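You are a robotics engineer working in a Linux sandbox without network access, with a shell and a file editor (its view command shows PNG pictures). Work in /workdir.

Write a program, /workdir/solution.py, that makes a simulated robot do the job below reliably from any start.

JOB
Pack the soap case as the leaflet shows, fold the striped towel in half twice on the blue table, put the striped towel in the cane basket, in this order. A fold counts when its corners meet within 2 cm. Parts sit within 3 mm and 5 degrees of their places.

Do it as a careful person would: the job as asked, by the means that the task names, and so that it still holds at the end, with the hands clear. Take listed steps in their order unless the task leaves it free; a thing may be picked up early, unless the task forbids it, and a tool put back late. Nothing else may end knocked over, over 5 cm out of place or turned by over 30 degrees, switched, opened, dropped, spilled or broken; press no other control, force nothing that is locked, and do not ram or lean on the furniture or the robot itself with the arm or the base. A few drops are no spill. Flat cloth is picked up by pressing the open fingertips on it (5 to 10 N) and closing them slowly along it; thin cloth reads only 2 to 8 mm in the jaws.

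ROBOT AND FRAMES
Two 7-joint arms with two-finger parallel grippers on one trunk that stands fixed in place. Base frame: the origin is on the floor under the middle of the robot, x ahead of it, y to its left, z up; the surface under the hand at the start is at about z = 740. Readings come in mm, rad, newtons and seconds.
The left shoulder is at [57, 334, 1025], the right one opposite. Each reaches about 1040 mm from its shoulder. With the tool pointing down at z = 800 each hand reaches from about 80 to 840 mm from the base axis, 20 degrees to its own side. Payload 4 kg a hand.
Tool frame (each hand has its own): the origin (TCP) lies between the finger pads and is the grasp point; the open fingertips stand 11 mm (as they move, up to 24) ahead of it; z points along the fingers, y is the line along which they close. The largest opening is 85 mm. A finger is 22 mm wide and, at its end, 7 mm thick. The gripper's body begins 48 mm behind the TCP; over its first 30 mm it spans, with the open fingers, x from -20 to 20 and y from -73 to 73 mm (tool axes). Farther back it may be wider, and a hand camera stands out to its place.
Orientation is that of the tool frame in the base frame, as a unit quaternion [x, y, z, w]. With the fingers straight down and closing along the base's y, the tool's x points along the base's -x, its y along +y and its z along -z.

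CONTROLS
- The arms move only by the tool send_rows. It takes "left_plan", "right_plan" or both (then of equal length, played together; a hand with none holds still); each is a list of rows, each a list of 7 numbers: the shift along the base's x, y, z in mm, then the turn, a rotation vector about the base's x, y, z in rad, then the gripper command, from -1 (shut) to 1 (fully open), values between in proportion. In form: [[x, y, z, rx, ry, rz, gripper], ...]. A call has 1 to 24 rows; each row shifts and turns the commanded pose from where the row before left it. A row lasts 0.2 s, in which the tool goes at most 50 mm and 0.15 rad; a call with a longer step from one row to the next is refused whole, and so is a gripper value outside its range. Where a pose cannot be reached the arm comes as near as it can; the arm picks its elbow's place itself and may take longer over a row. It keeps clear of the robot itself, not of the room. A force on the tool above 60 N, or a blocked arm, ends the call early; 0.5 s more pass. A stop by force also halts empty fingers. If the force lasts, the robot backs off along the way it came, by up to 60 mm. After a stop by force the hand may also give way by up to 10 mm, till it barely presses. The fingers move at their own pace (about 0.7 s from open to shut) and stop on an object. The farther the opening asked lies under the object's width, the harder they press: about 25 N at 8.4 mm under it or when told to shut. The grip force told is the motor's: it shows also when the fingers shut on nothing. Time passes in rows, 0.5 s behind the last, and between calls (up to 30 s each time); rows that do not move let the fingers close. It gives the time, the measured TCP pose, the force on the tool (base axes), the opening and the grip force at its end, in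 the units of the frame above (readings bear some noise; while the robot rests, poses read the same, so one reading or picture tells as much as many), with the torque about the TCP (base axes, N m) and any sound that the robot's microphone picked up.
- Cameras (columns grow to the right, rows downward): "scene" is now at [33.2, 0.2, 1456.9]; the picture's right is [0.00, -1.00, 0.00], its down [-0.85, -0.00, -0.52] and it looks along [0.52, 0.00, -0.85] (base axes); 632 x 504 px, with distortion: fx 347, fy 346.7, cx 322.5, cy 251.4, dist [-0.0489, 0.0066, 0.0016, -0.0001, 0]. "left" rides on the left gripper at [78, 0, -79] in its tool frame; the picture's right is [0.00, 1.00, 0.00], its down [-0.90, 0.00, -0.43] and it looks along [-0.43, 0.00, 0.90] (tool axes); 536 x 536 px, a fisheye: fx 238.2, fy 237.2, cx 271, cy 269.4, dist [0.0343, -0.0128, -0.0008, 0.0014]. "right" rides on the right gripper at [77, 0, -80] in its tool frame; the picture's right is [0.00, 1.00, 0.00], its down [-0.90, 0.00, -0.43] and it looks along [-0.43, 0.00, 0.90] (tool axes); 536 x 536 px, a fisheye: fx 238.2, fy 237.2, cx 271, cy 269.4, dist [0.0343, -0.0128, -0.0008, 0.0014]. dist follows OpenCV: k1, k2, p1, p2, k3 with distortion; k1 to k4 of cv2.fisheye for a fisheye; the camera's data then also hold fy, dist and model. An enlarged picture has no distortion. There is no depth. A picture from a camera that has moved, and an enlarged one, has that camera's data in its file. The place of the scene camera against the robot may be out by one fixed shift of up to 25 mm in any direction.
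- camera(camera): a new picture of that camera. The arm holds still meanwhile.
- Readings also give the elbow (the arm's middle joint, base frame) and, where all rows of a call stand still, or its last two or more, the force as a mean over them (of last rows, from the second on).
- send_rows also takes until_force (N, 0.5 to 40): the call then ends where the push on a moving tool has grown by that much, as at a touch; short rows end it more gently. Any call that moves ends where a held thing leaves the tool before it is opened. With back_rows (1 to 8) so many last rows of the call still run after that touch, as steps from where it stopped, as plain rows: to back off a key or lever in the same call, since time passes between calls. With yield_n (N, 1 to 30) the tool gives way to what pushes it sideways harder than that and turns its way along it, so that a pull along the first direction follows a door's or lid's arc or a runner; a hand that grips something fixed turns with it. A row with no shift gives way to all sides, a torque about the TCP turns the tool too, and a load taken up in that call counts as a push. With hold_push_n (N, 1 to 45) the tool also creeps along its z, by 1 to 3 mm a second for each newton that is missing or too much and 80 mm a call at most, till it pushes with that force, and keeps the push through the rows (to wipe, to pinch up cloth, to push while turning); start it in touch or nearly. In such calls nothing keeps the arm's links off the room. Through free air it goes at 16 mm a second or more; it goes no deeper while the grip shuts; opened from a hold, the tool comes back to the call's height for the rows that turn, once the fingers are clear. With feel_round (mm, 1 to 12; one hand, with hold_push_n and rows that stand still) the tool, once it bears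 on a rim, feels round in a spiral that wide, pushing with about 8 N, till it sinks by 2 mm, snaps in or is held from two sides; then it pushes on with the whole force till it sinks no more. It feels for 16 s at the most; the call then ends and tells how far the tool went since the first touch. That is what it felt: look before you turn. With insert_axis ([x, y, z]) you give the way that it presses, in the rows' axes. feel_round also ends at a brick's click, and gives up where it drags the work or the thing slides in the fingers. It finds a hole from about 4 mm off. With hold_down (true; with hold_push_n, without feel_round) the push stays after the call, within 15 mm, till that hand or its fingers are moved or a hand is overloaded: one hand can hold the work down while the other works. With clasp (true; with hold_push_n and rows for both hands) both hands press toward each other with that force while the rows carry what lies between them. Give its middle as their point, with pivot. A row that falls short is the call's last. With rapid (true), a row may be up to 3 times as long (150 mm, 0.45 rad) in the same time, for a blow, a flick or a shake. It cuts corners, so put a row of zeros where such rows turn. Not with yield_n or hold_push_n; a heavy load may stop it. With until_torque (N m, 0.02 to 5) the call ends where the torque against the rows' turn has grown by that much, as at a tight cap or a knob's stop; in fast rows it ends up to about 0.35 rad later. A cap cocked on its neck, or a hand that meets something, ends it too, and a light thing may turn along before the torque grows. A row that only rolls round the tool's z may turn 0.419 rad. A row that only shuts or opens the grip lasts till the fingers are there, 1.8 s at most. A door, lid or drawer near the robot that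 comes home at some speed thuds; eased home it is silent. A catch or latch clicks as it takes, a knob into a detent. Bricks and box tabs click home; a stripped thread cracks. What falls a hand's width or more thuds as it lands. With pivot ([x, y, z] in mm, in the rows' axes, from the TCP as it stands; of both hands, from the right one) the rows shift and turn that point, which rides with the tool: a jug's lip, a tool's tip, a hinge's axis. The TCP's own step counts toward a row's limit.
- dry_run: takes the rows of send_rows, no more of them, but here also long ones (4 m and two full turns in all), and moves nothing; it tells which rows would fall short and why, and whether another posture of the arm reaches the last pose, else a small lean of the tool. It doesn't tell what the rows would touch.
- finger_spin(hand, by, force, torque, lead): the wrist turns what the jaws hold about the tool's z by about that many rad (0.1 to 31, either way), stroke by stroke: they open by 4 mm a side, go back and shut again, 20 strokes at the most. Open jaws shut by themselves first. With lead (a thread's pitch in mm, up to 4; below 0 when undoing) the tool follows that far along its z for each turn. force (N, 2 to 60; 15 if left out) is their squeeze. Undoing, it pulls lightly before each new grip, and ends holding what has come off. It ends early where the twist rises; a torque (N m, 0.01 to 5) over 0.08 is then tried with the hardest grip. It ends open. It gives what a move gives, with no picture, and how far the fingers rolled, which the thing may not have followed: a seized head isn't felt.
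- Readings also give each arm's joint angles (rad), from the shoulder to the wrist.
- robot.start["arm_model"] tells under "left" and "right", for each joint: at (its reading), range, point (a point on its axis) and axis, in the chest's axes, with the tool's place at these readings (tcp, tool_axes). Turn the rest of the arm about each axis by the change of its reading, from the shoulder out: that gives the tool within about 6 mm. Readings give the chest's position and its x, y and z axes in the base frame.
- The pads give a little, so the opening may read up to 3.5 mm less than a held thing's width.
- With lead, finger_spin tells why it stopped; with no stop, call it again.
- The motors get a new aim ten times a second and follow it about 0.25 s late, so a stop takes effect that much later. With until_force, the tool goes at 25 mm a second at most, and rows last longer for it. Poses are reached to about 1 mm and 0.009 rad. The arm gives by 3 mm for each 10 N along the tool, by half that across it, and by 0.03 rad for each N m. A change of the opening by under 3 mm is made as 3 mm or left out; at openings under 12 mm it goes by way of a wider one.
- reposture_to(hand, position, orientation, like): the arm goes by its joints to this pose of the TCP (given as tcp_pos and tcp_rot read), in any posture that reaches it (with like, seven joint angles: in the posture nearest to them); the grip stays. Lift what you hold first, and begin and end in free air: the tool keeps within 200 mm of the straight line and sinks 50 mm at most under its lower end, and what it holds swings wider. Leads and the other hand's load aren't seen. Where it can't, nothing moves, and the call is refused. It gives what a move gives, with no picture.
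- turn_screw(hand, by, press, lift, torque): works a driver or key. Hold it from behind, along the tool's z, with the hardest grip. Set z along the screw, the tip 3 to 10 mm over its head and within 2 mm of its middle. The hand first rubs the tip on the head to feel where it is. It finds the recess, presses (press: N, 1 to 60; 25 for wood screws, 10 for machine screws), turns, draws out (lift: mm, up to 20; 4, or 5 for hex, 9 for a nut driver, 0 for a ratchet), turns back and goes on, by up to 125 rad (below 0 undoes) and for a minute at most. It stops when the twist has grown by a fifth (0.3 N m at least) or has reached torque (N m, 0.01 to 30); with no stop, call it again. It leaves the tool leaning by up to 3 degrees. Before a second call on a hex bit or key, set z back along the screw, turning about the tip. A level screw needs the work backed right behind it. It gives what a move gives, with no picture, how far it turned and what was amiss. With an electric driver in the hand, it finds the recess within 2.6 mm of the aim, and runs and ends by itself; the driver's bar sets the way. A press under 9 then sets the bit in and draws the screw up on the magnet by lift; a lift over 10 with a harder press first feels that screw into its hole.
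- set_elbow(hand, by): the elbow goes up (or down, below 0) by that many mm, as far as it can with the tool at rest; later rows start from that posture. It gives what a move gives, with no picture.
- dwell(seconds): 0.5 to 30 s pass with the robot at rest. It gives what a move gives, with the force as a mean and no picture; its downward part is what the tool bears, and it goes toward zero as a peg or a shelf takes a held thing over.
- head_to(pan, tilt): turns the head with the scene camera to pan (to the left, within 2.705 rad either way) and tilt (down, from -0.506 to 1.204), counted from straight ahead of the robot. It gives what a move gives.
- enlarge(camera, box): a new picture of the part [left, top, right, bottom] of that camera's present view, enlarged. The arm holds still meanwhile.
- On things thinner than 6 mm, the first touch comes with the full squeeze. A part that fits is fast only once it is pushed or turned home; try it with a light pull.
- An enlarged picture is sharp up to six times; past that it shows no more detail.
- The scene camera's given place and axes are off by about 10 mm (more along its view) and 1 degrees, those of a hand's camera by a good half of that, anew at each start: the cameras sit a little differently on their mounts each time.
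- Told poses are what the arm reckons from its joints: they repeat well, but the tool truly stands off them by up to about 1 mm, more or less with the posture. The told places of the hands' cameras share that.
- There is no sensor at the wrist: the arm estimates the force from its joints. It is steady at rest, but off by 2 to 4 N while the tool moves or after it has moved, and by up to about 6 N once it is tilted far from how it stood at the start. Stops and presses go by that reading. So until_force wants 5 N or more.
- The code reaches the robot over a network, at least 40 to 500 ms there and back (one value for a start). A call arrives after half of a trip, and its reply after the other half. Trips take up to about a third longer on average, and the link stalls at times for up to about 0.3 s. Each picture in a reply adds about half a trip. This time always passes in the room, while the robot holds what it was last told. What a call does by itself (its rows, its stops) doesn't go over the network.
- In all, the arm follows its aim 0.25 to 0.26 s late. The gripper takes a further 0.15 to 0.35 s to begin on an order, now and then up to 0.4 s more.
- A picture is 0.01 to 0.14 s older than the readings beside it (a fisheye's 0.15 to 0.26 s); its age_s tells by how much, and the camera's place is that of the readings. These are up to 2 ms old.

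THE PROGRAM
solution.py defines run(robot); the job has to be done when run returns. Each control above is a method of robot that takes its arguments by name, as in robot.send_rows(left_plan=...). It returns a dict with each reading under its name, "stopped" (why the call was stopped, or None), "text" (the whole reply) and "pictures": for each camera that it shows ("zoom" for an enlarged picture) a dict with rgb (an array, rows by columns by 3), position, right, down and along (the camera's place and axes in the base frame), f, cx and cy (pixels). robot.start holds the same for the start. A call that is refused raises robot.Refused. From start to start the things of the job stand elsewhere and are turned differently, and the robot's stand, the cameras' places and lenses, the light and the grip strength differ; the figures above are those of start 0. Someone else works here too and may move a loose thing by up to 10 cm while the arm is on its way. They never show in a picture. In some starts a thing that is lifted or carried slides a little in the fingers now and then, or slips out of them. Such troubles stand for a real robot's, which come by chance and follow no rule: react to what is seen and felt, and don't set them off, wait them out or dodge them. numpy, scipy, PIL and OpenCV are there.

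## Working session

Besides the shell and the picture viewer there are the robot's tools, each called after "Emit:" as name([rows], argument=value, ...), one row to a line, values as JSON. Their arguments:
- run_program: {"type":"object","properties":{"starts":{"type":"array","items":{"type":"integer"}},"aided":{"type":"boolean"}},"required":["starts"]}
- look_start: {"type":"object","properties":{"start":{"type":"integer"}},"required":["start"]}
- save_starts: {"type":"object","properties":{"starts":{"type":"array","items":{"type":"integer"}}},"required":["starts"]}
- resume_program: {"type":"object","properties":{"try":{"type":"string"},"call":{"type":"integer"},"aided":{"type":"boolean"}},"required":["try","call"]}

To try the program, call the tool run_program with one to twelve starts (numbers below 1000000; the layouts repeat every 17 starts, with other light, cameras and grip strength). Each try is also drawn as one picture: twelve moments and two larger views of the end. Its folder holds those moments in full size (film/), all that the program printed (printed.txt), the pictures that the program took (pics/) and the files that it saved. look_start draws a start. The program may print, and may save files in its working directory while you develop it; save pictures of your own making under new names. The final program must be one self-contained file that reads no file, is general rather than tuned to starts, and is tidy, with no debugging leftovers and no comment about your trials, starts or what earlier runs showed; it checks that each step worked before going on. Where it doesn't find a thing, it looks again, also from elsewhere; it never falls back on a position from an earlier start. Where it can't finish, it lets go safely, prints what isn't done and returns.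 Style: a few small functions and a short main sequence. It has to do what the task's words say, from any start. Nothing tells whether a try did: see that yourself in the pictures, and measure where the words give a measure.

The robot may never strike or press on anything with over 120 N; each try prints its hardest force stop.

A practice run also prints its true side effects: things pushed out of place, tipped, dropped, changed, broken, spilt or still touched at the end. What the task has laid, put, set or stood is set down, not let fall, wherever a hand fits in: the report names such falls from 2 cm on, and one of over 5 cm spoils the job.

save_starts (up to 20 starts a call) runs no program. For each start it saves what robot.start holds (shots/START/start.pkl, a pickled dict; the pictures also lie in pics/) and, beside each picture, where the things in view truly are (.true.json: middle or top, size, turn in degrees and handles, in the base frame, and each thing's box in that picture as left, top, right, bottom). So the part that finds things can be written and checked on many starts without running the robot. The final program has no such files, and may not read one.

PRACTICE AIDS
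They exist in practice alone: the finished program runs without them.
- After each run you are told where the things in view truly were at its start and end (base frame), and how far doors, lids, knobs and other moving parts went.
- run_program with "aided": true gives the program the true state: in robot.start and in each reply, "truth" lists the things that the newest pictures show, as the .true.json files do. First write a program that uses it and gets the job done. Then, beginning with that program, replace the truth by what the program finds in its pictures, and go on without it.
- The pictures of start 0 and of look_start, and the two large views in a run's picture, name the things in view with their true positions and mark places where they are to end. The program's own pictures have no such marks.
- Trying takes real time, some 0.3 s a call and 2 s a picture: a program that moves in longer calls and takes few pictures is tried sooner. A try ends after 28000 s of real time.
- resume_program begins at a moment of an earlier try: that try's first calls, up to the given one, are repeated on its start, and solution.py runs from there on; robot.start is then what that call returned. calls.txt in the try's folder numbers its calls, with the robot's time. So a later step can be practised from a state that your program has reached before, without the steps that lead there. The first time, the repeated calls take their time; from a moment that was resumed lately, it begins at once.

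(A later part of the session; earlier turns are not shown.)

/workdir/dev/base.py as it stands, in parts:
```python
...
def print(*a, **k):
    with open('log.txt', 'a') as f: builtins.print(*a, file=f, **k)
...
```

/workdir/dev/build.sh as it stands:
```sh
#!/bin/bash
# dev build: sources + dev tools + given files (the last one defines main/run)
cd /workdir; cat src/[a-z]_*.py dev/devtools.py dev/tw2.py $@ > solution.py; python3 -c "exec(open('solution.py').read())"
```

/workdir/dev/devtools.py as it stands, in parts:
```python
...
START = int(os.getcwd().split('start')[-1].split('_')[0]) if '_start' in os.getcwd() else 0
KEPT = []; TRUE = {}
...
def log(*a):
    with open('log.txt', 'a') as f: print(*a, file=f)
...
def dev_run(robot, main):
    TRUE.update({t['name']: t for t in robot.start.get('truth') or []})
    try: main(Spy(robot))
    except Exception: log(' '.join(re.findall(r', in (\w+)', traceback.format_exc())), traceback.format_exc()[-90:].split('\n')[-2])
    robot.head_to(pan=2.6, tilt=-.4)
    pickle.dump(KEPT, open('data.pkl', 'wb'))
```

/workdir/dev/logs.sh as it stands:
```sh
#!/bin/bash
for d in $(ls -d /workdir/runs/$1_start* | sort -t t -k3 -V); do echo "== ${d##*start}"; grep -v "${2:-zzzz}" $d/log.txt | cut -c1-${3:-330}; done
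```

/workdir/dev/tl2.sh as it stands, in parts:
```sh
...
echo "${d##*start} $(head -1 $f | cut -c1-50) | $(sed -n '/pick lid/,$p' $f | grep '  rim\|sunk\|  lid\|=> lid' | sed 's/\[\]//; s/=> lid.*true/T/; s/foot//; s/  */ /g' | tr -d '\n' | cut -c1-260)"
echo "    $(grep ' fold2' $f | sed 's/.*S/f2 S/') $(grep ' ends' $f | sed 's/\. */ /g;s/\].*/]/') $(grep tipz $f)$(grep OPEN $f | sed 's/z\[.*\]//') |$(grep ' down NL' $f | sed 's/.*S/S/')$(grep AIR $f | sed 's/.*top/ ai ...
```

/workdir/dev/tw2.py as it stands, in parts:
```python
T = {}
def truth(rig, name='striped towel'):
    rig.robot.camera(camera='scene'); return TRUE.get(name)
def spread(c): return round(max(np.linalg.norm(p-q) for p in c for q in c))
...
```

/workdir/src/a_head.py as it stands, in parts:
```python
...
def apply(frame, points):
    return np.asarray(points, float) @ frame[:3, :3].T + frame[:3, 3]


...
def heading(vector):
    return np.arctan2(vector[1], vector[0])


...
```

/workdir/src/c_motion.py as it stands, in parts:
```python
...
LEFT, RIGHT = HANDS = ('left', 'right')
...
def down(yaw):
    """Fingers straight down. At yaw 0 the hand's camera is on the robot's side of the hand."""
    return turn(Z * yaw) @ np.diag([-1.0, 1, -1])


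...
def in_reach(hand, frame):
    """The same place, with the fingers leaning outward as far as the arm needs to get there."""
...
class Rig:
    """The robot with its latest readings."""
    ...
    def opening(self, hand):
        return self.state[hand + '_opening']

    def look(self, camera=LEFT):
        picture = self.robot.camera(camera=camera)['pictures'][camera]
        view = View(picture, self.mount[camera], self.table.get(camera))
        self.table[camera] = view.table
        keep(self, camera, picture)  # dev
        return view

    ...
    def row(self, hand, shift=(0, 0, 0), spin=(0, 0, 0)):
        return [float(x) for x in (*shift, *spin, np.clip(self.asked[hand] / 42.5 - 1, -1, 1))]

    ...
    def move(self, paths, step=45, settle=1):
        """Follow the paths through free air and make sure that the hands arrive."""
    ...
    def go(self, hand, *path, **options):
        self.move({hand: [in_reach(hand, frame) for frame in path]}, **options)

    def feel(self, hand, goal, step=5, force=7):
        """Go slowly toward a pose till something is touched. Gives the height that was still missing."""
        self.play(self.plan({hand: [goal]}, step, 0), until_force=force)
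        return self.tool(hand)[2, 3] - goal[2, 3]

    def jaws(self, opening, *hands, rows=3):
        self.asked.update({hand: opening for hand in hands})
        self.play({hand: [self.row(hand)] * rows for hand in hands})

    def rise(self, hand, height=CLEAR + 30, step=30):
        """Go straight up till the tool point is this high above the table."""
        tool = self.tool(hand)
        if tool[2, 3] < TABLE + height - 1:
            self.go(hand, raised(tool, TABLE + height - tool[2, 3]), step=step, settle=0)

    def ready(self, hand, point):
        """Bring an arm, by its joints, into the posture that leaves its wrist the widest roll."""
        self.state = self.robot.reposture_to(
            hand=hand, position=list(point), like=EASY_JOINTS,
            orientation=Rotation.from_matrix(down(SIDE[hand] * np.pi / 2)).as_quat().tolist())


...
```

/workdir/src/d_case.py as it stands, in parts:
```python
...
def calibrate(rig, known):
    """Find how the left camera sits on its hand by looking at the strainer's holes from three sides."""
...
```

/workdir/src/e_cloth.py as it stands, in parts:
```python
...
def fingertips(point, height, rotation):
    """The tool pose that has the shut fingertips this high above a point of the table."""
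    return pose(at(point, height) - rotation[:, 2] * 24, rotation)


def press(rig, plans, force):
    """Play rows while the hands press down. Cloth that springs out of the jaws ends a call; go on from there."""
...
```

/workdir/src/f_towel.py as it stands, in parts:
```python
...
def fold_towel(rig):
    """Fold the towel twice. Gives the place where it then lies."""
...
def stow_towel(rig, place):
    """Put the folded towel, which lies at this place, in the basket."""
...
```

Emit:
run_program(starts=[4693,4713,4733,4753,4773,4793,4796,4816,4836,4856,4876,4879], aided=true)

```text
start 4693: the program ran to its end; ended at 209 s after 101 calls; force stops 0; side effects: hamam towel on the floor; picture: runs/062_start4693/film.png
truly, at the start (base frame, mm): copper soap case middle [564.0, 272.0, 756.0], turned -94.0 degrees; soap strainer middle [435.0, 306.0, 761.0], turned -103.0 degrees; laurel soap middle [773.0, 286.0, 757.0], turned 14.0 degrees; rose soap middle [566.0, 430.0, 757.0], turned -101.0 degrees; pumice stone middle [734.0, 439.0, 757.0], turned 49.0 degrees; henna pot middle [675.0, 502.0, 757.0], turned -1.0 degrees; copper case lid middle [678.0, 273.0, 769.0], turned -85.0 degrees; striped towel middle [596.0, -67.0, 741.0], its own corners [[427.0, 121.0, 741.0], [480.0, -277.0, 741.0], [756.0, -250.0, 741.0], [703.0, 147.0, 741.0]], 100% lying open; blue table top [700.0, -20.0, 740.0], turned -90.0 degrees; hamam basket top [542.0, -418.0, 745.0], turned -85.0 degrees; cane basket middle [542.0, -418.0, 760.0], turned -85.0 degrees
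truly, at the end (base frame, mm): copper soap case middle [564.0, 272.0, 756.0], turned -94.0 degrees; soap strainer middle [435.0, 306.0, 761.0], turned -103.0 degrees; rose soap middle [566.0, 430.0, 757.0], turned -101.0 degrees; copper case lid middle [678.0, 273.0, 769.0], turned -85.0 degrees; striped towel middle [304.0, -34.0, 13.0], its own corners [[376.0, 55.0, 1.0], [337.0, 28.0, 1.0], [382.0, 22.0, 1.0], [399.0, 13.0, 1.0]], 22% lying open; blue table top [700.0, -20.0, 740.0], turned -90.0 degrees; hamam basket top [542.0, -418.0, 745.0], turned -85.0 degrees; cane basket middle [542.0, -418.0, 760.0], turned -85.0 degrees

start 4713: the program ran to its end; ended at 189 s after 82 calls; force stops 0; side effects: none; picture: runs/062_start4713/film.png
truly, at the start (base frame, mm): copper soap case middle [605.0, 451.0, 756.0], turned -171.0 degrees; soap strainer middle [535.0, 155.0, 761.0], turned 7.0 degrees; laurel soap middle [531.0, 298.0, 757.0], turned -133.0 degrees; rose soap middle [756.0, 440.0, 757.0], turned 121.0 degrees; pumice stone middle [809.0, 344.0, 757.0], turned -121.0 degrees; henna pot middle [732.0, 341.0, 757.0], turned 23.0 degrees; copper case lid middle [719.0, 194.0, 769.0], turned 88.0 degrees; striped towel middle [620.0, -111.0, 741.0], its own corners [[466.0, 89.0, 741.0], [488.0, -311.0, 741.0], [765.0, -306.0, 741.0], [743.0, 94.0, 741.0]], 100% lying open; blue table top [750.0, -70.0, 740.0], turned -90.0 degrees; hamam basket top [683.0, -461.0, 745.0], turned -87.0 degrees; cane basket middle [683.0, -461.0, 760.0], turned -87.0 degrees
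truly, at the end (base frame, mm): copper soap case middle [605.0, 451.0, 756.0], turned -171.0 degrees; soap strainer middle [535.0, 155.0, 761.0], turned 7.0 degrees; laurel soap middle [531.0, 298.0, 757.0], turned -133.0 degrees; henna pot middle [732.0, 341.0, 757.0], turned 23.0 degrees; copper case lid middle [719.0, 194.0, 769.0], turned 88.0 degrees; striped towel middle [466.0, -1.0, 747.0], its own corners [[391.0, -49.0, 741.0], [404.0, -91.0, 745.0], [400.0, -90.0, 742.0], [408.0, -87.0, 741.0]], 25% lying open; blue table top [750.0, -70.0, 740.0], turned -90.0 degrees; hamam basket top [683.0, -461.0, 745.0], turned -87.0 degrees

start 4733: the program ran to its end; ended at 184 s after 78 calls; force stops 0; side effects: none; picture: runs/062_start4733/film.png
truly, at the start (base frame, mm): copper soap case middle [597.0, 359.0, 756.0], turned -86.0 degrees; soap strainer middle [480.0, 360.0, 761.0], turned -109.0 degrees; laurel soap middle [562.0, 544.0, 757.0], turned 179.0 degrees; rose soap middle [734.0, 557.0, 757.0], turned 60.0 degrees; pumice stone middle [446.0, 528.0, 757.0], turned 8.0 degrees; henna pot middle [625.0, 553.0, 757.0], turned -151.0 degrees; copper case lid middle [732.0, 356.0, 769.0], turned -109.0 degrees; striped towel middle [600.0, 1.0, 741.0], its own corners [[441.0, 198.0, 741.0], [473.0, -202.0, 741.0], [750.0, -191.0, 741.0], [718.0, 209.0, 741.0]], 100% lying open; blue table top [750.0, 30.0, 740.0], turned -90.0 degrees; hamam basket top [680.0, -337.0, 745.0], turned -94.0 degrees
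truly, at the end (base frame, mm): copper soap case middle [597.0, 359.0, 756.0], turned -86.0 degrees; soap strainer middle [480.0, 360.0, 761.0], turned -109.0 degrees; pumice stone middle [446.0, 528.0, 757.0], turned 8.0 degrees; copper case lid middle [732.0, 356.0, 769.0], turned -109.0 degrees; striped towel middle [435.0, 20.0, 737.0], its own corners [[386.0, 55.0, 679.0], [370.0, 39.0, 665.0], [377.0, 53.0, 677.0], [381.0, 51.0, 681.0]], 20% lying open; blue table top [750.0, 30.0, 740.0], turned -90.0 degrees; hamam basket top [680.0, -337.0, 745.0], turned -94.0 degrees

start 4753: the program ran to its end; ended at 175 s after 83 calls; force stops 0; side effects: none; picture: runs/062_start4753/film.png
truly, at the start (base frame, mm): copper soap case middle [564.0, 225.0, 756.0], turned -99.0 degrees; soap strainer middle [462.0, 183.0, 761.0], turned -91.0 degrees; laurel soap middle [552.0, 416.0, 757.0], turned 91.0 degrees; rose soap middle [751.0, 452.0, 757.0], turned -118.0 degrees; pumice stone middle [632.0, 416.0, 757.0], turned -155.0 degrees; henna pot middle [432.0, 358.0, 757.0], turned 63.0 degrees; copper case lid middle [709.0, 248.0, 769.0], turned -86.0 degrees; striped towel middle [599.0, -112.0, 741.0], its own corners [[462.0, 100.0, 741.0], [453.0, -301.0, 741.0], [729.0, -318.0, 741.0], [739.0, 83.0, 741.0]], 100% lying open; blue table top [700.0, -70.0, 740.0], turned -90.0 degrees; hamam basket top [562.0, -477.0, 745.0], turned -104.0 degrees
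truly, at the end (base frame, mm): copper soap case middle [564.0, 225.0, 756.0], turned -99.0 degrees; soap strainer middle [462.0, 183.0, 761.0], turned -91.0 degrees; laurel soap middle [552.0, 416.0, 757.0], turned 91.0 degrees; henna pot middle [432.0, 358.0, 757.0], turned 63.0 degrees; copper case lid middle [709.0, 248.0, 769.0], turned -86.0 degrees; striped towel middle [400.0, -42.0, 745.0], its own corners [[332.0, -19.0, 695.0], [313.0, -49.0, 689.0], [316.0, -28.0, 693.0], [324.0, -34.0, 703.0]], 24% lying open; blue table top [700.0, -70.0, 740.0], turned -90.0 degrees; hamam basket top [562.0, -477.0, 745.0], turned -104.0 degrees

start 4773: the program ran to its end; ended at 290 s after 139 calls; force stops 0; side effects: none; picture: runs/062_start4773/film.png
truly, at the start (base frame, mm): copper soap case middle [553.0, 304.0, 756.0], turned -85.0 degrees; soap strainer middle [430.0, 349.0, 761.0], turned -88.0 degrees; laurel soap middle [608.0, 453.0, 757.0], turned 169.0 degrees; rose soap middle [679.0, 470.0, 757.0], turned -117.0 degrees; pumice stone middle [594.0, 539.0, 757.0], turned -21.0 degrees; henna pot middle [511.0, 464.0, 757.0], turned 57.0 degrees; copper case lid middle [670.0, 315.0, 769.0], turned -90.0 degrees; striped towel middle [594.0, -16.0, 741.0], its own corners [[430.0, 176.0, 741.0], [473.0, -223.0, 741.0], [749.0, -203.0, 741.0], [706.0, 195.0, 741.0]], 100% lying open; blue table top [700.0, 30.0, 740.0], turned -90.0 degrees; hamam basket top [562.0, -390.0, 745.0], turned -71.0 degrees
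truly, at the end (base frame, mm): copper soap case middle [553.0, 304.0, 756.0], turned -85.0 degrees; soap strainer middle [430.0, 349.0, 761.0], turned -88.0 degrees; laurel soap middle [608.0, 453.0, 757.0], turned 169.0 degrees; rose soap middle [679.0, 470.0, 757.0], turned -117.0 degrees; pumice stone middle [594.0, 539.0, 757.0], turned -21.0 degrees; henna pot middle [511.0, 464.0, 757.0], turned 57.0 degrees; copper case lid middle [670.0, 315.0, 769.0], turned -90.0 degrees; striped towel middle [369.0, -8.0, 734.0], its own corners [[344.0, -39.0, 653.0], [323.0, -42.0, 662.0], [326.0, -38.0, 657.0], [334.0, -43.0, 661.0]], 20% lying open; blue table top [700.0, 30.0, 740.0], turned -90.0 degrees; hamam basket top [562.0, -390.0, 745.0], turned -71.0 degrees; cane basket middle [562.0, -390.0, 760.0], turned -71.0 degrees; leaflet middle [885.0, 197.0, 873.0], turned -82.0 degrees

start 4793: the program ran to its end; ended at 214 s after 122 calls; force stops 0; side effects: none; picture: runs/062_start4793/film.png
truly, at the start (base frame, mm): copper soap case middle [591.0, 302.0, 756.0], turned -89.0 degrees; soap strainer middle [437.0, 235.0, 761.0], turned 119.0 degrees; laurel soap middle [458.0, 396.0, 757.0], turned 101.0 degrees; rose soap middle [537.0, 437.0, 757.0], turned 122.0 degrees; pumice stone middle [455.0, 482.0, 757.0], turned 86.0 degrees; henna pot middle [618.0, 509.0, 757.0], turned -173.0 degrees; copper case lid middle [708.0, 363.0, 769.0], turned -80.0 degrees; striped towel middle [586.0, -70.0, 741.0], its own corners [[445.0, 139.0, 741.0], [443.0, -262.0, 741.0], [720.0, -274.0, 741.0], [722.0, 127.0, 741.0]], 100% lying open; blue table top [700.0, -20.0, 740.0], turned -90.0 degrees; hamam basket top [576.0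, -428.0, 745.0], turned -91.0 degrees
truly, at the end (base frame, mm): copper soap case middle [591.0, 302.0, 756.0], turned -89.0 degrees; soap strainer middle [437.0, 235.0, 761.0], turned 119.0 degrees; laurel soap middle [458.0, 396.0, 757.0], turned 101.0 degrees; rose soap middle [537.0, 437.0, 757.0], turned 122.0 degrees; pumice stone middle [455.0, 482.0, 757.0], turned 86.0 degrees; henna pot middle [618.0, 509.0, 757.0], turned -173.0 degrees; copper case lid middle [708.0, 363.0, 769.0], turned -80.0 degrees; striped towel middle [395.0, -40.0, 744.0], its own corners [[322.0, -47.0, 695.0], [310.0, -39.0, 694.0], [319.0, -38.0, 692.0], [323.0, -44.0, 699.0]], 24% lying open; blue table top [700.0, -20.0, 740.0], turned -90.0 degrees; hamam basket top [576.0, -428.0, 745.0], turned -91.0 degrees; cane basket middle [576.0, -428.0, 760.0], turned -91.0 degrees; leaflet middle [920.0, 176.0, 873.0], turned -94.0 degrees

start 4796: the program ran to its end; ended at 228 s after 119 calls; force stops 0; side effects: none; picture: runs/062_start4796/film.png
truly, at the start (base frame, mm): copper soap case middle [592.0, 217.0, 756.0], turned -88.0 degrees; soap strainer middle [460.0, 210.0, 761.0], turned -83.0 degrees; laurel soap middle [662.0, 382.0, 757.0], turned -109.0 degrees; rose soap middle [531.0, 424.0, 757.0], turned -54.0 degrees; pumice stone middle [444.0, 364.0, 757.0], turned 18.0 degrees; henna pot middle [701.0, 439.0, 757.0], turned 90.0 degrees; copper case lid middle [752.0, 269.0, 769.0], turned -87.0 degrees; striped towel middle [599.0, -119.0, 741.0], its own corners [[448.0, 84.0, 741.0], [464.0, -317.0, 741.0], [742.0, -316.0, 741.0], [725.0, 84.0, 741.0]], 100% lying open; blue table top [750.0, -70.0, 740.0], turned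 -90.0 degrees; hamam basket top [655.0, -466.0, 745.0], turned -82.0 degrees; leaflet middle [944.0, 235.0, 873.0], turned -97.0 degrees; cane basket middle [655.0, -466.0, 760.0], turned -82.0 degrees
truly, at the end (base frame, mm): copper soap case middle [592.0, 217.0, 756.0], turned -88.0 degrees; soap strainer middle [460.0, 210.0, 761.0], turned -83.0 degrees; laurel soap middle [662.0, 382.0, 757.0], turned -109.0 degrees; rose soap middle [531.0, 424.0, 757.0], turned -54.0 degrees; pumice stone middle [444.0, 364.0, 757.0], turned 18.0 degrees; henna pot middle [701.0, 439.0, 757.0], turned 90.0 degrees; copper case lid middle [752.0, 269.0, 769.0], turned -87.0 degrees; striped towel middle [444.0, 3.0, 743.0], its own corners [[373.0, 7.0, 687.0], [366.0, -11.0, 681.0], [370.0, -2.0, 687.0], [375.0, -7.0, 695.0]], 24% lying open; blue table top [750.0, -70.0, 740.0], turned -90.0 degrees; hamam basket top [655.0, -466.0, 745.0], turned -82.0 degrees; cane basket middle [655.0, -466.0, 760.0], turned -82.0 degrees; leaflet middle [944.0, 235.0, 873.0], turned -97.0 degrees

start 4816: the program ran to its end; ended at 255 s after 112 calls; force stops 0; side effects: hamam towel on the floor; picture: runs/062_start4816/film.png
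truly, at the start (base frame, mm): copper soap case middle [550.0, 194.0, 756.0], turned 87.0 degrees; soap strainer middle [416.0, 240.0, 761.0], turned -97.0 degrees; laurel soap middle [443.0, 425.0, 757.0], turned -107.0 degrees; rose soap middle [628.0, 340.0, 757.0], turned -164.0 degrees; pumice stone middle [716.0, 350.0, 757.0], turned -43.0 degrees; henna pot middle [512.0, 373.0, 757.0], turned 172.0 degrees; copper case lid middle [685.0, 169.0, 769.0], turned -70.0 degrees; striped towel middle [536.0, -146.0, 741.0], its own corners [[374.0, 48.0, 741.0], [412.0, -351.0, 741.0], [689.0, -335.0, 741.0], [649.0, 63.0, 741.0]], 100% lying open; blue table top [700.0, -120.0, 740.0], turned -90.0 degrees; hamam basket top [624.0, -521.0, 745.0], turned -67.0 degrees
truly, at the end (base frame, mm): copper soap case middle [550.0, 194.0, 756.0], turned 87.0 degrees; soap strainer middle [416.0, 240.0, 761.0], turned -97.0 degrees; laurel soap middle [443.0, 425.0, 757.0], turned -107.0 degrees; henna pot middle [512.0, 373.0, 757.0], turned 172.0 degrees; copper case lid middle [685.0, 169.0, 769.0], turned -70.0 degrees; striped towel middle [331.0, -45.0, 19.0], its own corners [[361.0, 63.0, 1.0], [260.0, 40.0, 5.0], [322.0, 55.0, 11.0], [353.0, 35.0, 1.0]], 20% lying open

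start 4836: the program ran to its end; ended at 208 s after 119 calls; force stops 0; side effects: none; picture: runs/062_start4836/film.png
truly, at the start (base frame, mm): copper soap case middle [539.0, 154.0, 756.0], turned -87.0 degrees; soap strainer middle [435.0, 165.0, 761.0], turned -97.0 degrees; laurel soap middle [749.0, 412.0, 757.0], turned -21.0 degrees; rose soap middle [604.0, 386.0, 757.0], turned 101.0 degrees; pumice stone middle [540.0, 321.0, 757.0], turned -22.0 degrees; henna pot middle [666.0, 335.0, 757.0], turned 7.0 degrees; copper case lid middle [674.0, 178.0, 769.0], turned -83.0 degrees; striped towel middle [560.0, -150.0, 741.0], its own corners [[393.0, 40.0, 741.0], [441.0, -358.0, 741.0], [718.0, -335.0, 741.0], [669.0, 63.0, 741.0]], 100% lying open; blue table top [700.0, -120.0, 740.0], turned -90.0 degrees; hamam basket top [581.0, -533.0, 745.0], turned -73.0 degrees; cane basket middle [581.0, -533.0, 760.0], turned -73.0 degrees
truly, at the end (base frame, mm): copper soap case middle [539.0, 154.0, 756.0], turned -87.0 degrees; soap strainer middle [435.0, 165.0, 761.0], turned -97.0 degrees; laurel soap middle [749.0, 412.0, 757.0], turned -21.0 degrees; rose soap middle [604.0, 386.0, 757.0], turned 101.0 degrees; pumice stone middle [540.0, 321.0, 757.0], turned -22.0 degrees; henna pot middle [666.0, 335.0, 757.0], turned 7.0 degrees; copper case lid middle [674.0, 178.0, 769.0], turned -83.0 degrees; striped towel middle [416.0, -30.0, 745.0], its own corners [[326.0, 0.0, 721.0], [313.0, -6.0, 716.0], [315.0, -5.0, 715.0], [320.0, -15.0, 718.0]], 26% lying open; blue table top [700.0, -120.0, 740.0], turned -90.0 degrees; hamam basket top [581.0, -533.0, 745.0], turned -73.0 degrees; leaflet middle [882.0, 113.0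, 873.0], turned -97.0 degrees; cane basket middle [581.0, -533.0, 760.0], turned -73.0 degrees

start 4856: the program ran to its end; ended at 159 s after 75 calls; force stops 0; side effects: none; picture: runs/062_start4856/film.png
truly, at the start (base frame, mm): copper soap case middle [589.0, 248.0, 756.0], turned -75.0 degrees; soap strainer middle [430.0, 254.0, 761.0], turned -122.0 degrees; laurel soap middle [397.0, 443.0, 757.0], turned -2.0 degrees; rose soap middle [580.0, 443.0, 757.0], turned -36.0 degrees; pumice stone middle [677.0, 500.0, 757.0], turned -173.0 degrees; henna pot middle [515.0, 385.0, 757.0], turned -86.0 degrees; copper case lid middle [729.0, 296.0, 769.0], turned 95.0 degrees; striped towel middle [579.0, -69.0, 741.0], its own corners [[418.0, 126.0, 741.0], [455.0, -274.0, 741.0], [731.0, -258.0, 741.0], [693.0, 140.0, 741.0]], 100% lying open; blue table top [700.0, -20.0, 740.0], turned -90.0 degrees; hamam basket top [615.0, -440.0, 745.0], turned -117.0 degrees
truly, at the end (base frame, mm): copper soap case middle [589.0, 248.0, 756.0], turned -75.0 degrees; soap strainer middle [430.0, 254.0, 761.0], turned -122.0 degrees; laurel soap middle [397.0, 443.0, 757.0], turned -2.0 degrees; henna pot middle [515.0, 385.0, 757.0], turned -86.0 degrees; copper case lid middle [729.0, 296.0, 769.0], turned 95.0 degrees; striped towel middle [398.0, -46.0, 747.0], its own corners [[334.0, -70.0, 721.0], [311.0, -100.0, 717.0], [313.0, -98.0, 716.0], [335.0, -71.0, 726.0]], 25% lying open; blue table top [700.0, -20.0, 740.0], turned -90.0 degrees; hamam basket top [625.0, -446.0, 745.0], turned -120.0 degrees

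start 4876: the program ran to its end; ended at 235 s after 103 calls; force stops 0; side effects: none; picture: runs/062_start4876/film.png
truly, at the start (base frame, mm): copper soap case middle [592.0, 254.0, 756.0], turned -84.0 degrees; soap strainer middle [454.0, 246.0, 761.0], turned -87.0 degrees; laurel soap middle [557.0, 419.0, 757.0], turned 50.0 degrees; rose soap middle [572.0, 507.0, 757.0], turned -144.0 degrees; pumice stone middle [659.0, 467.0, 757.0], turned 88.0 degrees; henna pot middle [437.0, 391.0, 757.0], turned 78.0 degrees; copper case lid middle [754.0, 284.0, 769.0], turned -83.0 degrees; striped towel middle [599.0, -44.0, 741.0], its own corners [[452.0, 162.0, 741.0], [460.0, -239.0, 741.0], [737.0, -244.0, 741.0], [729.0, 157.0, 741.0]], 100% lying open; blue table top [750.0, -20.0, 740.0], turned -90.0 degrees; hamam basket top [732.0, -414.0, 745.0], turned -101.0 degrees; cane basket middle [732.0, -414.0, 760.0], turned -101.0 degrees
truly, at the end (base frame, mm): copper soap case middle [592.0, 254.0, 756.0], turned -84.0 degrees; soap strainer middle [454.0, 246.0, 761.0], turned -87.0 degrees; laurel soap middle [557.0, 419.0, 757.0], turned 50.0 degrees; henna pot middle [437.0, 391.0, 757.0], turned 78.0 degrees; copper case lid middle [754.0, 284.0, 769.0], turned -83.0 degrees; striped towel middle [440.0, -44.0, 744.0], its own corners [[389.0, -64.0, 688.0], [359.0, -80.0, 702.0], [370.0, -78.0, 691.0], [380.0, -83.0, 697.0]], 23% lying open; blue table top [750.0, -20.0, 740.0], turned -90.0 degrees

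start 4879: the program ran to its end; ended at 175 s after 78 calls; force stops 0; side effects: hamam towel on the floor; picture: runs/062_start4879/film.png
truly, at the start (base frame, mm): copper soap case middle [551.0, 253.0, 756.0], turned -86.0 degrees; soap strainer middle [434.0, 226.0, 761.0], turned -87.0 degrees; laurel soap middle [609.0, 495.0, 757.0], turned 88.0 degrees; rose soap middle [688.0, 474.0, 757.0], turned 161.0 degrees; pumice stone middle [716.0, 380.0, 757.0], turned -65.0 degrees; henna pot middle [366.0, 207.0, 757.0], turned 81.0 degrees; copper case lid middle [733.0, 247.0, 769.0], turned -90.0 degrees; striped towel middle [547.0, -65.0, 741.0], its own corners [[410.0, 145.0, 748.0], [401.0, -255.0, 741.0], [678.0, -271.0, 741.0], [686.0, 130.0, 741.0]], 100% lying open; blue table top [700.0, -20.0, 740.0], turned -90.0 degrees; hamam basket top [604.0, -418.0, 745.0], turned -89.0 degrees; cane basket middle [604.0, -418.0, 760.0], turned -89.0 degrees; leaflet middle [904.0, 197.0, 873.0], turned -87.0 degrees
truly, at the end (base frame, mm): copper soap case middle [626.0, 269.0, 756.0], turned -88.0 degrees; soap strainer middle [434.0, 226.0, 761.0], turned -87.0 degrees; henna pot middle [366.0, 207.0, 757.0], turned 81.0 degrees; copper case lid middle [733.0, 247.0, 769.0], turned -90.0 degrees; striped towel middle [339.0, -14.0, 13.0], its own corners [[433.0, 67.0, 1.0], [310.0, 40.0, 1.0], [427.0, 19.0, 1.0], [420.0, 24.0, 1.0]], 25% lying open; blue table top [700.0, -20.0, 740.0], turned -90.0 degrees; hamam basket top [604.0, -418.0, 745.0], turned -89.0 degrees
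```

```bash
cd /workdir; dev/logs.sh 062 'pinch\|hang\|fold1\|behind\|seen\|mount' 130 | sed 's/.*fold2.*S/fold2 S/'
```

```text
== 4693
fold2 S 10
CYC 80,12,16,x0,g6 o 8.2 7.4 7.4 gf30  [-12 -10 -10  -9] z3 13/-7/t23 12/-4/t21
CYC 76,12,16,x30,g6 o 9.8 8.6 8.6 gf36  [  0 -11   0   1] z0 64/-43/t-702 64/-43/t-702
== 4713
fold2 S 13
  WHY every row is in reach
      right [491.   9. 813.] [497.  12. 827.] [ 0.46  0.85 -0.38  1.4   0.35  0.97  0.62]
CYC 76,12,16,x30,g9 o 9.5 9.2 9.2 gf38  [-33 -25 -28 -28] z4 17/-3/t24 44/14/t23
== 4733
fold2 S 9
CYC 85,10,14,x0,g6 o 13.3 7.8 7.8 gf32  [-20 -11 -15 -17] z4 8/-1/t17 27/-15/t28
== 4753
fold2 S 13
CYC 76,12,16,x40,g6 o 10.9 9.5 9.5 gf32  [-31 -25 -24 -25] z4 19/-5/t26 35/-18/t32
== 4773
fold2 S 12
CYC 80,12,16,x0,g9 o 13.2 8.4 8.4 gf34  [-15 -10 -11 -14] z4 12/-2/t22 12/-2/t22
CYC 76,12,16,x30,g9 o 7.7 7.2 7.2 gf27  [-28 -17 -24 -27] z4 19/14/t20 23/-21/t23
== 4793
fold2 S 9
CYC 76,12,16,x30,g6 o 7.6 7.6 7.6 gf24  [-33 -18 -24 -30] z5 8/5/t24 15/-13/t28
== 4796
fold2 S 12
CYC 85,10,14,x0,g6 o 11.8 8.4 8.4 gf36  [-13 -11 -11 -13] z4 20/-11/t23 20/-6/t27
== 4816
fold2 S 13
CYC 76,12,16,x40,g9 o 12.8 9.2 9.2 gf26  [-35 -13 -28 -31] z3 14/-2/t23 24/-21/t28
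    stop stopped in row 15 (right hand): the held thing left the tool; the comm
CYC 80,12,16,x0,g9 o 0.0 0.0 gf21 LOST1  z0 104/-95/t-690 104/-95/t-690
== 4836
fold2 S 13
CYC 80,12,16,x0,g6 o 8.6 8.3 8.3 gf36  [-19 -11 -12 -15] z4 12/-7/t23 16/-12/t26
== 4856
fold2 S 11
CYC 76,12,16,x30,g6 o 8.4 8.0 8.0 gf28  [-34 -20 -30 -32] z4 43/-29/t24 39/-22/t26
== 4876
fold2 S 11
CYC 85,10,14,x0,g9 o 10.4 7.9 7.9 gf39  [-15 -10 -10 -13] z4 14/2/t26 14/2/t26
CYC 76,12,16,x40,g9 o 8.3 8.3 8.3 gf32  [-30 -19 -27 -29] z4 18/-5/t34 37/-31/t32
== 4879
fold2 S 11
CYC 76,12,16,x40,g6 o 7.6 6.8 6.8 gf25  [-63   0 -40 -45] z3 104/-104/t34 126/-122/t-703
```

```bash
cd /workdir
for d in $(ls -d runs/058_start* | sort -t t -k3 -V); do grep -q AIR $d/log.txt && echo "${d##*start} $(head -1 $d/log.txt | grep -o 'body\|crease') $(grep ' down N\| AIR\| END' $d/log.txt | sed 's/^ *[0-9]* //; s/ [NF][LR]//g; s/top /t/' | tr '\n' ' ')"; done
cat > dev/m11.py <<'E'
def S(rig, along, tag):
    t = truth(rig); c = np.array(t['own_corners'], float); d = (c - c.mean(0)) @ along
    return '%s %d(%d,%d,%d) x%d z%d' % (tag, spread(c), *np.round(d[1:] - d[0]), (c.mean(0) - T['b'][:3, 3]) @ along, t['centre'][2] - 745)
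def shot(rig, tag):
    rig.rise(RIGHT, 90); rig.go(RIGHT, in_reach(RIGHT, fingertips(apply(T['b'], (-40, 75, 0)), 75, down(heading(T['b'][:, 0]) - np.pi / 2))), settle=2); rig.look(RIGHT); KEPT[-1]['tag'] = tag
_lay = lay_in_basket
def lay_in_basket(rig, held, basket):
    T['b'] = basket; T['o'] = rig.opening(RIGHT); return _lay(rig, held, basket)
def draw_flat(rig, corners, along, pull):
    def tips(x, y, height):
        return in_reach(RIGHT, fingertips(corners + along * x + np.cross(Z, along) * y, height, down(heading(along) - np.pi / 2)))
    L = [S(rig, along, 'dn')]
    rig.jaws(50, RIGHT, rows=5); rig.rise(RIGHT, 90); rig.asked[RIGHT] = 25; L.append(S(rig, along, 'air')); shot(rig, 'air')
    x, y, F, pull = T['pull']
    rig.move({RIGHT: [tips(x, y, 66), tips(x, y, 20)]}, step=30)
    press(rig, {RIGHT: [rig.row(RIGHT)] * 8 + [rig.row(RIGHT, along * pull / 10)] * 10 + [rig.row(RIGHT)]}, F)
    rig.rise(RIGHT, 60); L.append(S(rig, along, 'pull')); rig.asked[RIGHT] = 14; shot(rig, 'pull')
    for x in (85, 60, 35, 10):
        rig.move({RIGHT: [tips(x, 5, 42), tips(x, 5, 22)]}, settle=0); rig.feel(RIGHT, tips(x, 5, 10), step=5); rig.move({RIGHT: [tips(x, 5, 42)]}, settle=0)
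    L.append(S(rig, along, 'pat')); shot(rig, 'pat')
    log('RES', CORNER_GRIP[0], T['pull'], 'o', T['o'], '|'.join(L))
    rig.rise(RIGHT)
CORNER_GRIP = (84, 10, 24)
_pinch = pinch
def pinch(rig, cloth, grips, opening, force=7, creep=np.zeros(3)): return _pinch(rig, cloth, grips, opening, 14 if force > 10 else force, creep)
def main(robot):
    rig = Rig(robot); V = START//17 % 12; T.update(variant(V))
    rig.ready(RIGHT, (420, -380, 1040)); rig.ready(LEFT, (520, 340, 1040))
    calibrate(rig, {}); stow_towel(rig, fold_towel(rig))
def run(robot): dev_run(robot, main)
E
cat > dev/v.py <<'E'
P = [(60,-22,7,64),(75,-10,7,55),(60,0,12,64)]
def variant(V): return dict(pull=P[V%3])
E
dev/build.sh dev/m11.py dev/v.py; python3 -c "print([4896+V*17+(V*3+6)%17 for V in range(12)])"
```

```text
4092 body down(3,4,5)(-3,-5,8)(1,4,7)(0,-3,6) t43 S 12 AIR(11,7,5)(-11,-8,6)(-9,3,7)(9,-2,5) t43 S 26 END(1,7,5)(-2,-6,10)(0,3,8)(2,-3,7) t26 S 14 
4110 crease down(64,23,6)(-22,-9,8)(-20,0,5)(-21,-14,5) t49 S 93 AIR(90,23,6)(-33,-8,7)(-29,-1,6)(-28,-14,5) t41 S 127 END(104,23,5)(-37,-9,9)(-33,-2,7)(-34,-13,5) t31 S 145 
4146 body down(0,7,5)(-1,-8,9)(1,2,7)(-1,-1,6) t47 S 16 AIR(4,5,5)(-7,-5,5)(-1,4,5)(4,-4,5) t46 S 15 END(1,6,5)(-2,-5,10)(-1,4,9)(2,-6,7) t31 S 13 
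4164 crease down(-2,6,5)(-1,-4,8)(3,4,8)(1,-6,6) t54 S 11 AIR(4,6,5)(-7,-4,5)(0,4,6)(4,-6,6) t51 S 16 END(0,4,5)(-3,-1,9)(1,5,8)(1,-8,7) t27 S 13 
4186 body down(0,8,5)(-2,-6,9)(0,0,8)(0,-2,7) t45 S 15 AIR(2,8,5)(-4,-4,5)(-1,-1,5)(2,-4,5) t46 S 13 END(2,8,5)(0,-4,10)(-1,-1,8)(0,-4,7) t26 S 13 
4206 crease down(1,4,6)(-2,-5,9)(0,5,8)(1,-4,7) t45 S 10 AIR(2,5,6)(-4,-5,5)(-1,5,5)(2,-5,5) t47 S 11 END(1,6,5)(-2,-4,10)(-1,5,8)(1,-6,7) t30 S 12 
4244 body down(23,-24,5)(-6,9,7)(-6,17,5)(-11,-1,5) t46 S 50 AIR(44,-23,5)(-13,8,8)(-14,16,6)(-16,-1,5) t38 S 70 END(52,-20,5)(-17,7,8)(-18,16,6)(-18,-3,5) t38 S 79 
[4902, 4922, 4942, 4962, 4965, 4985, 5005, 5025, 5045, 5065, 5068, 5088]
```

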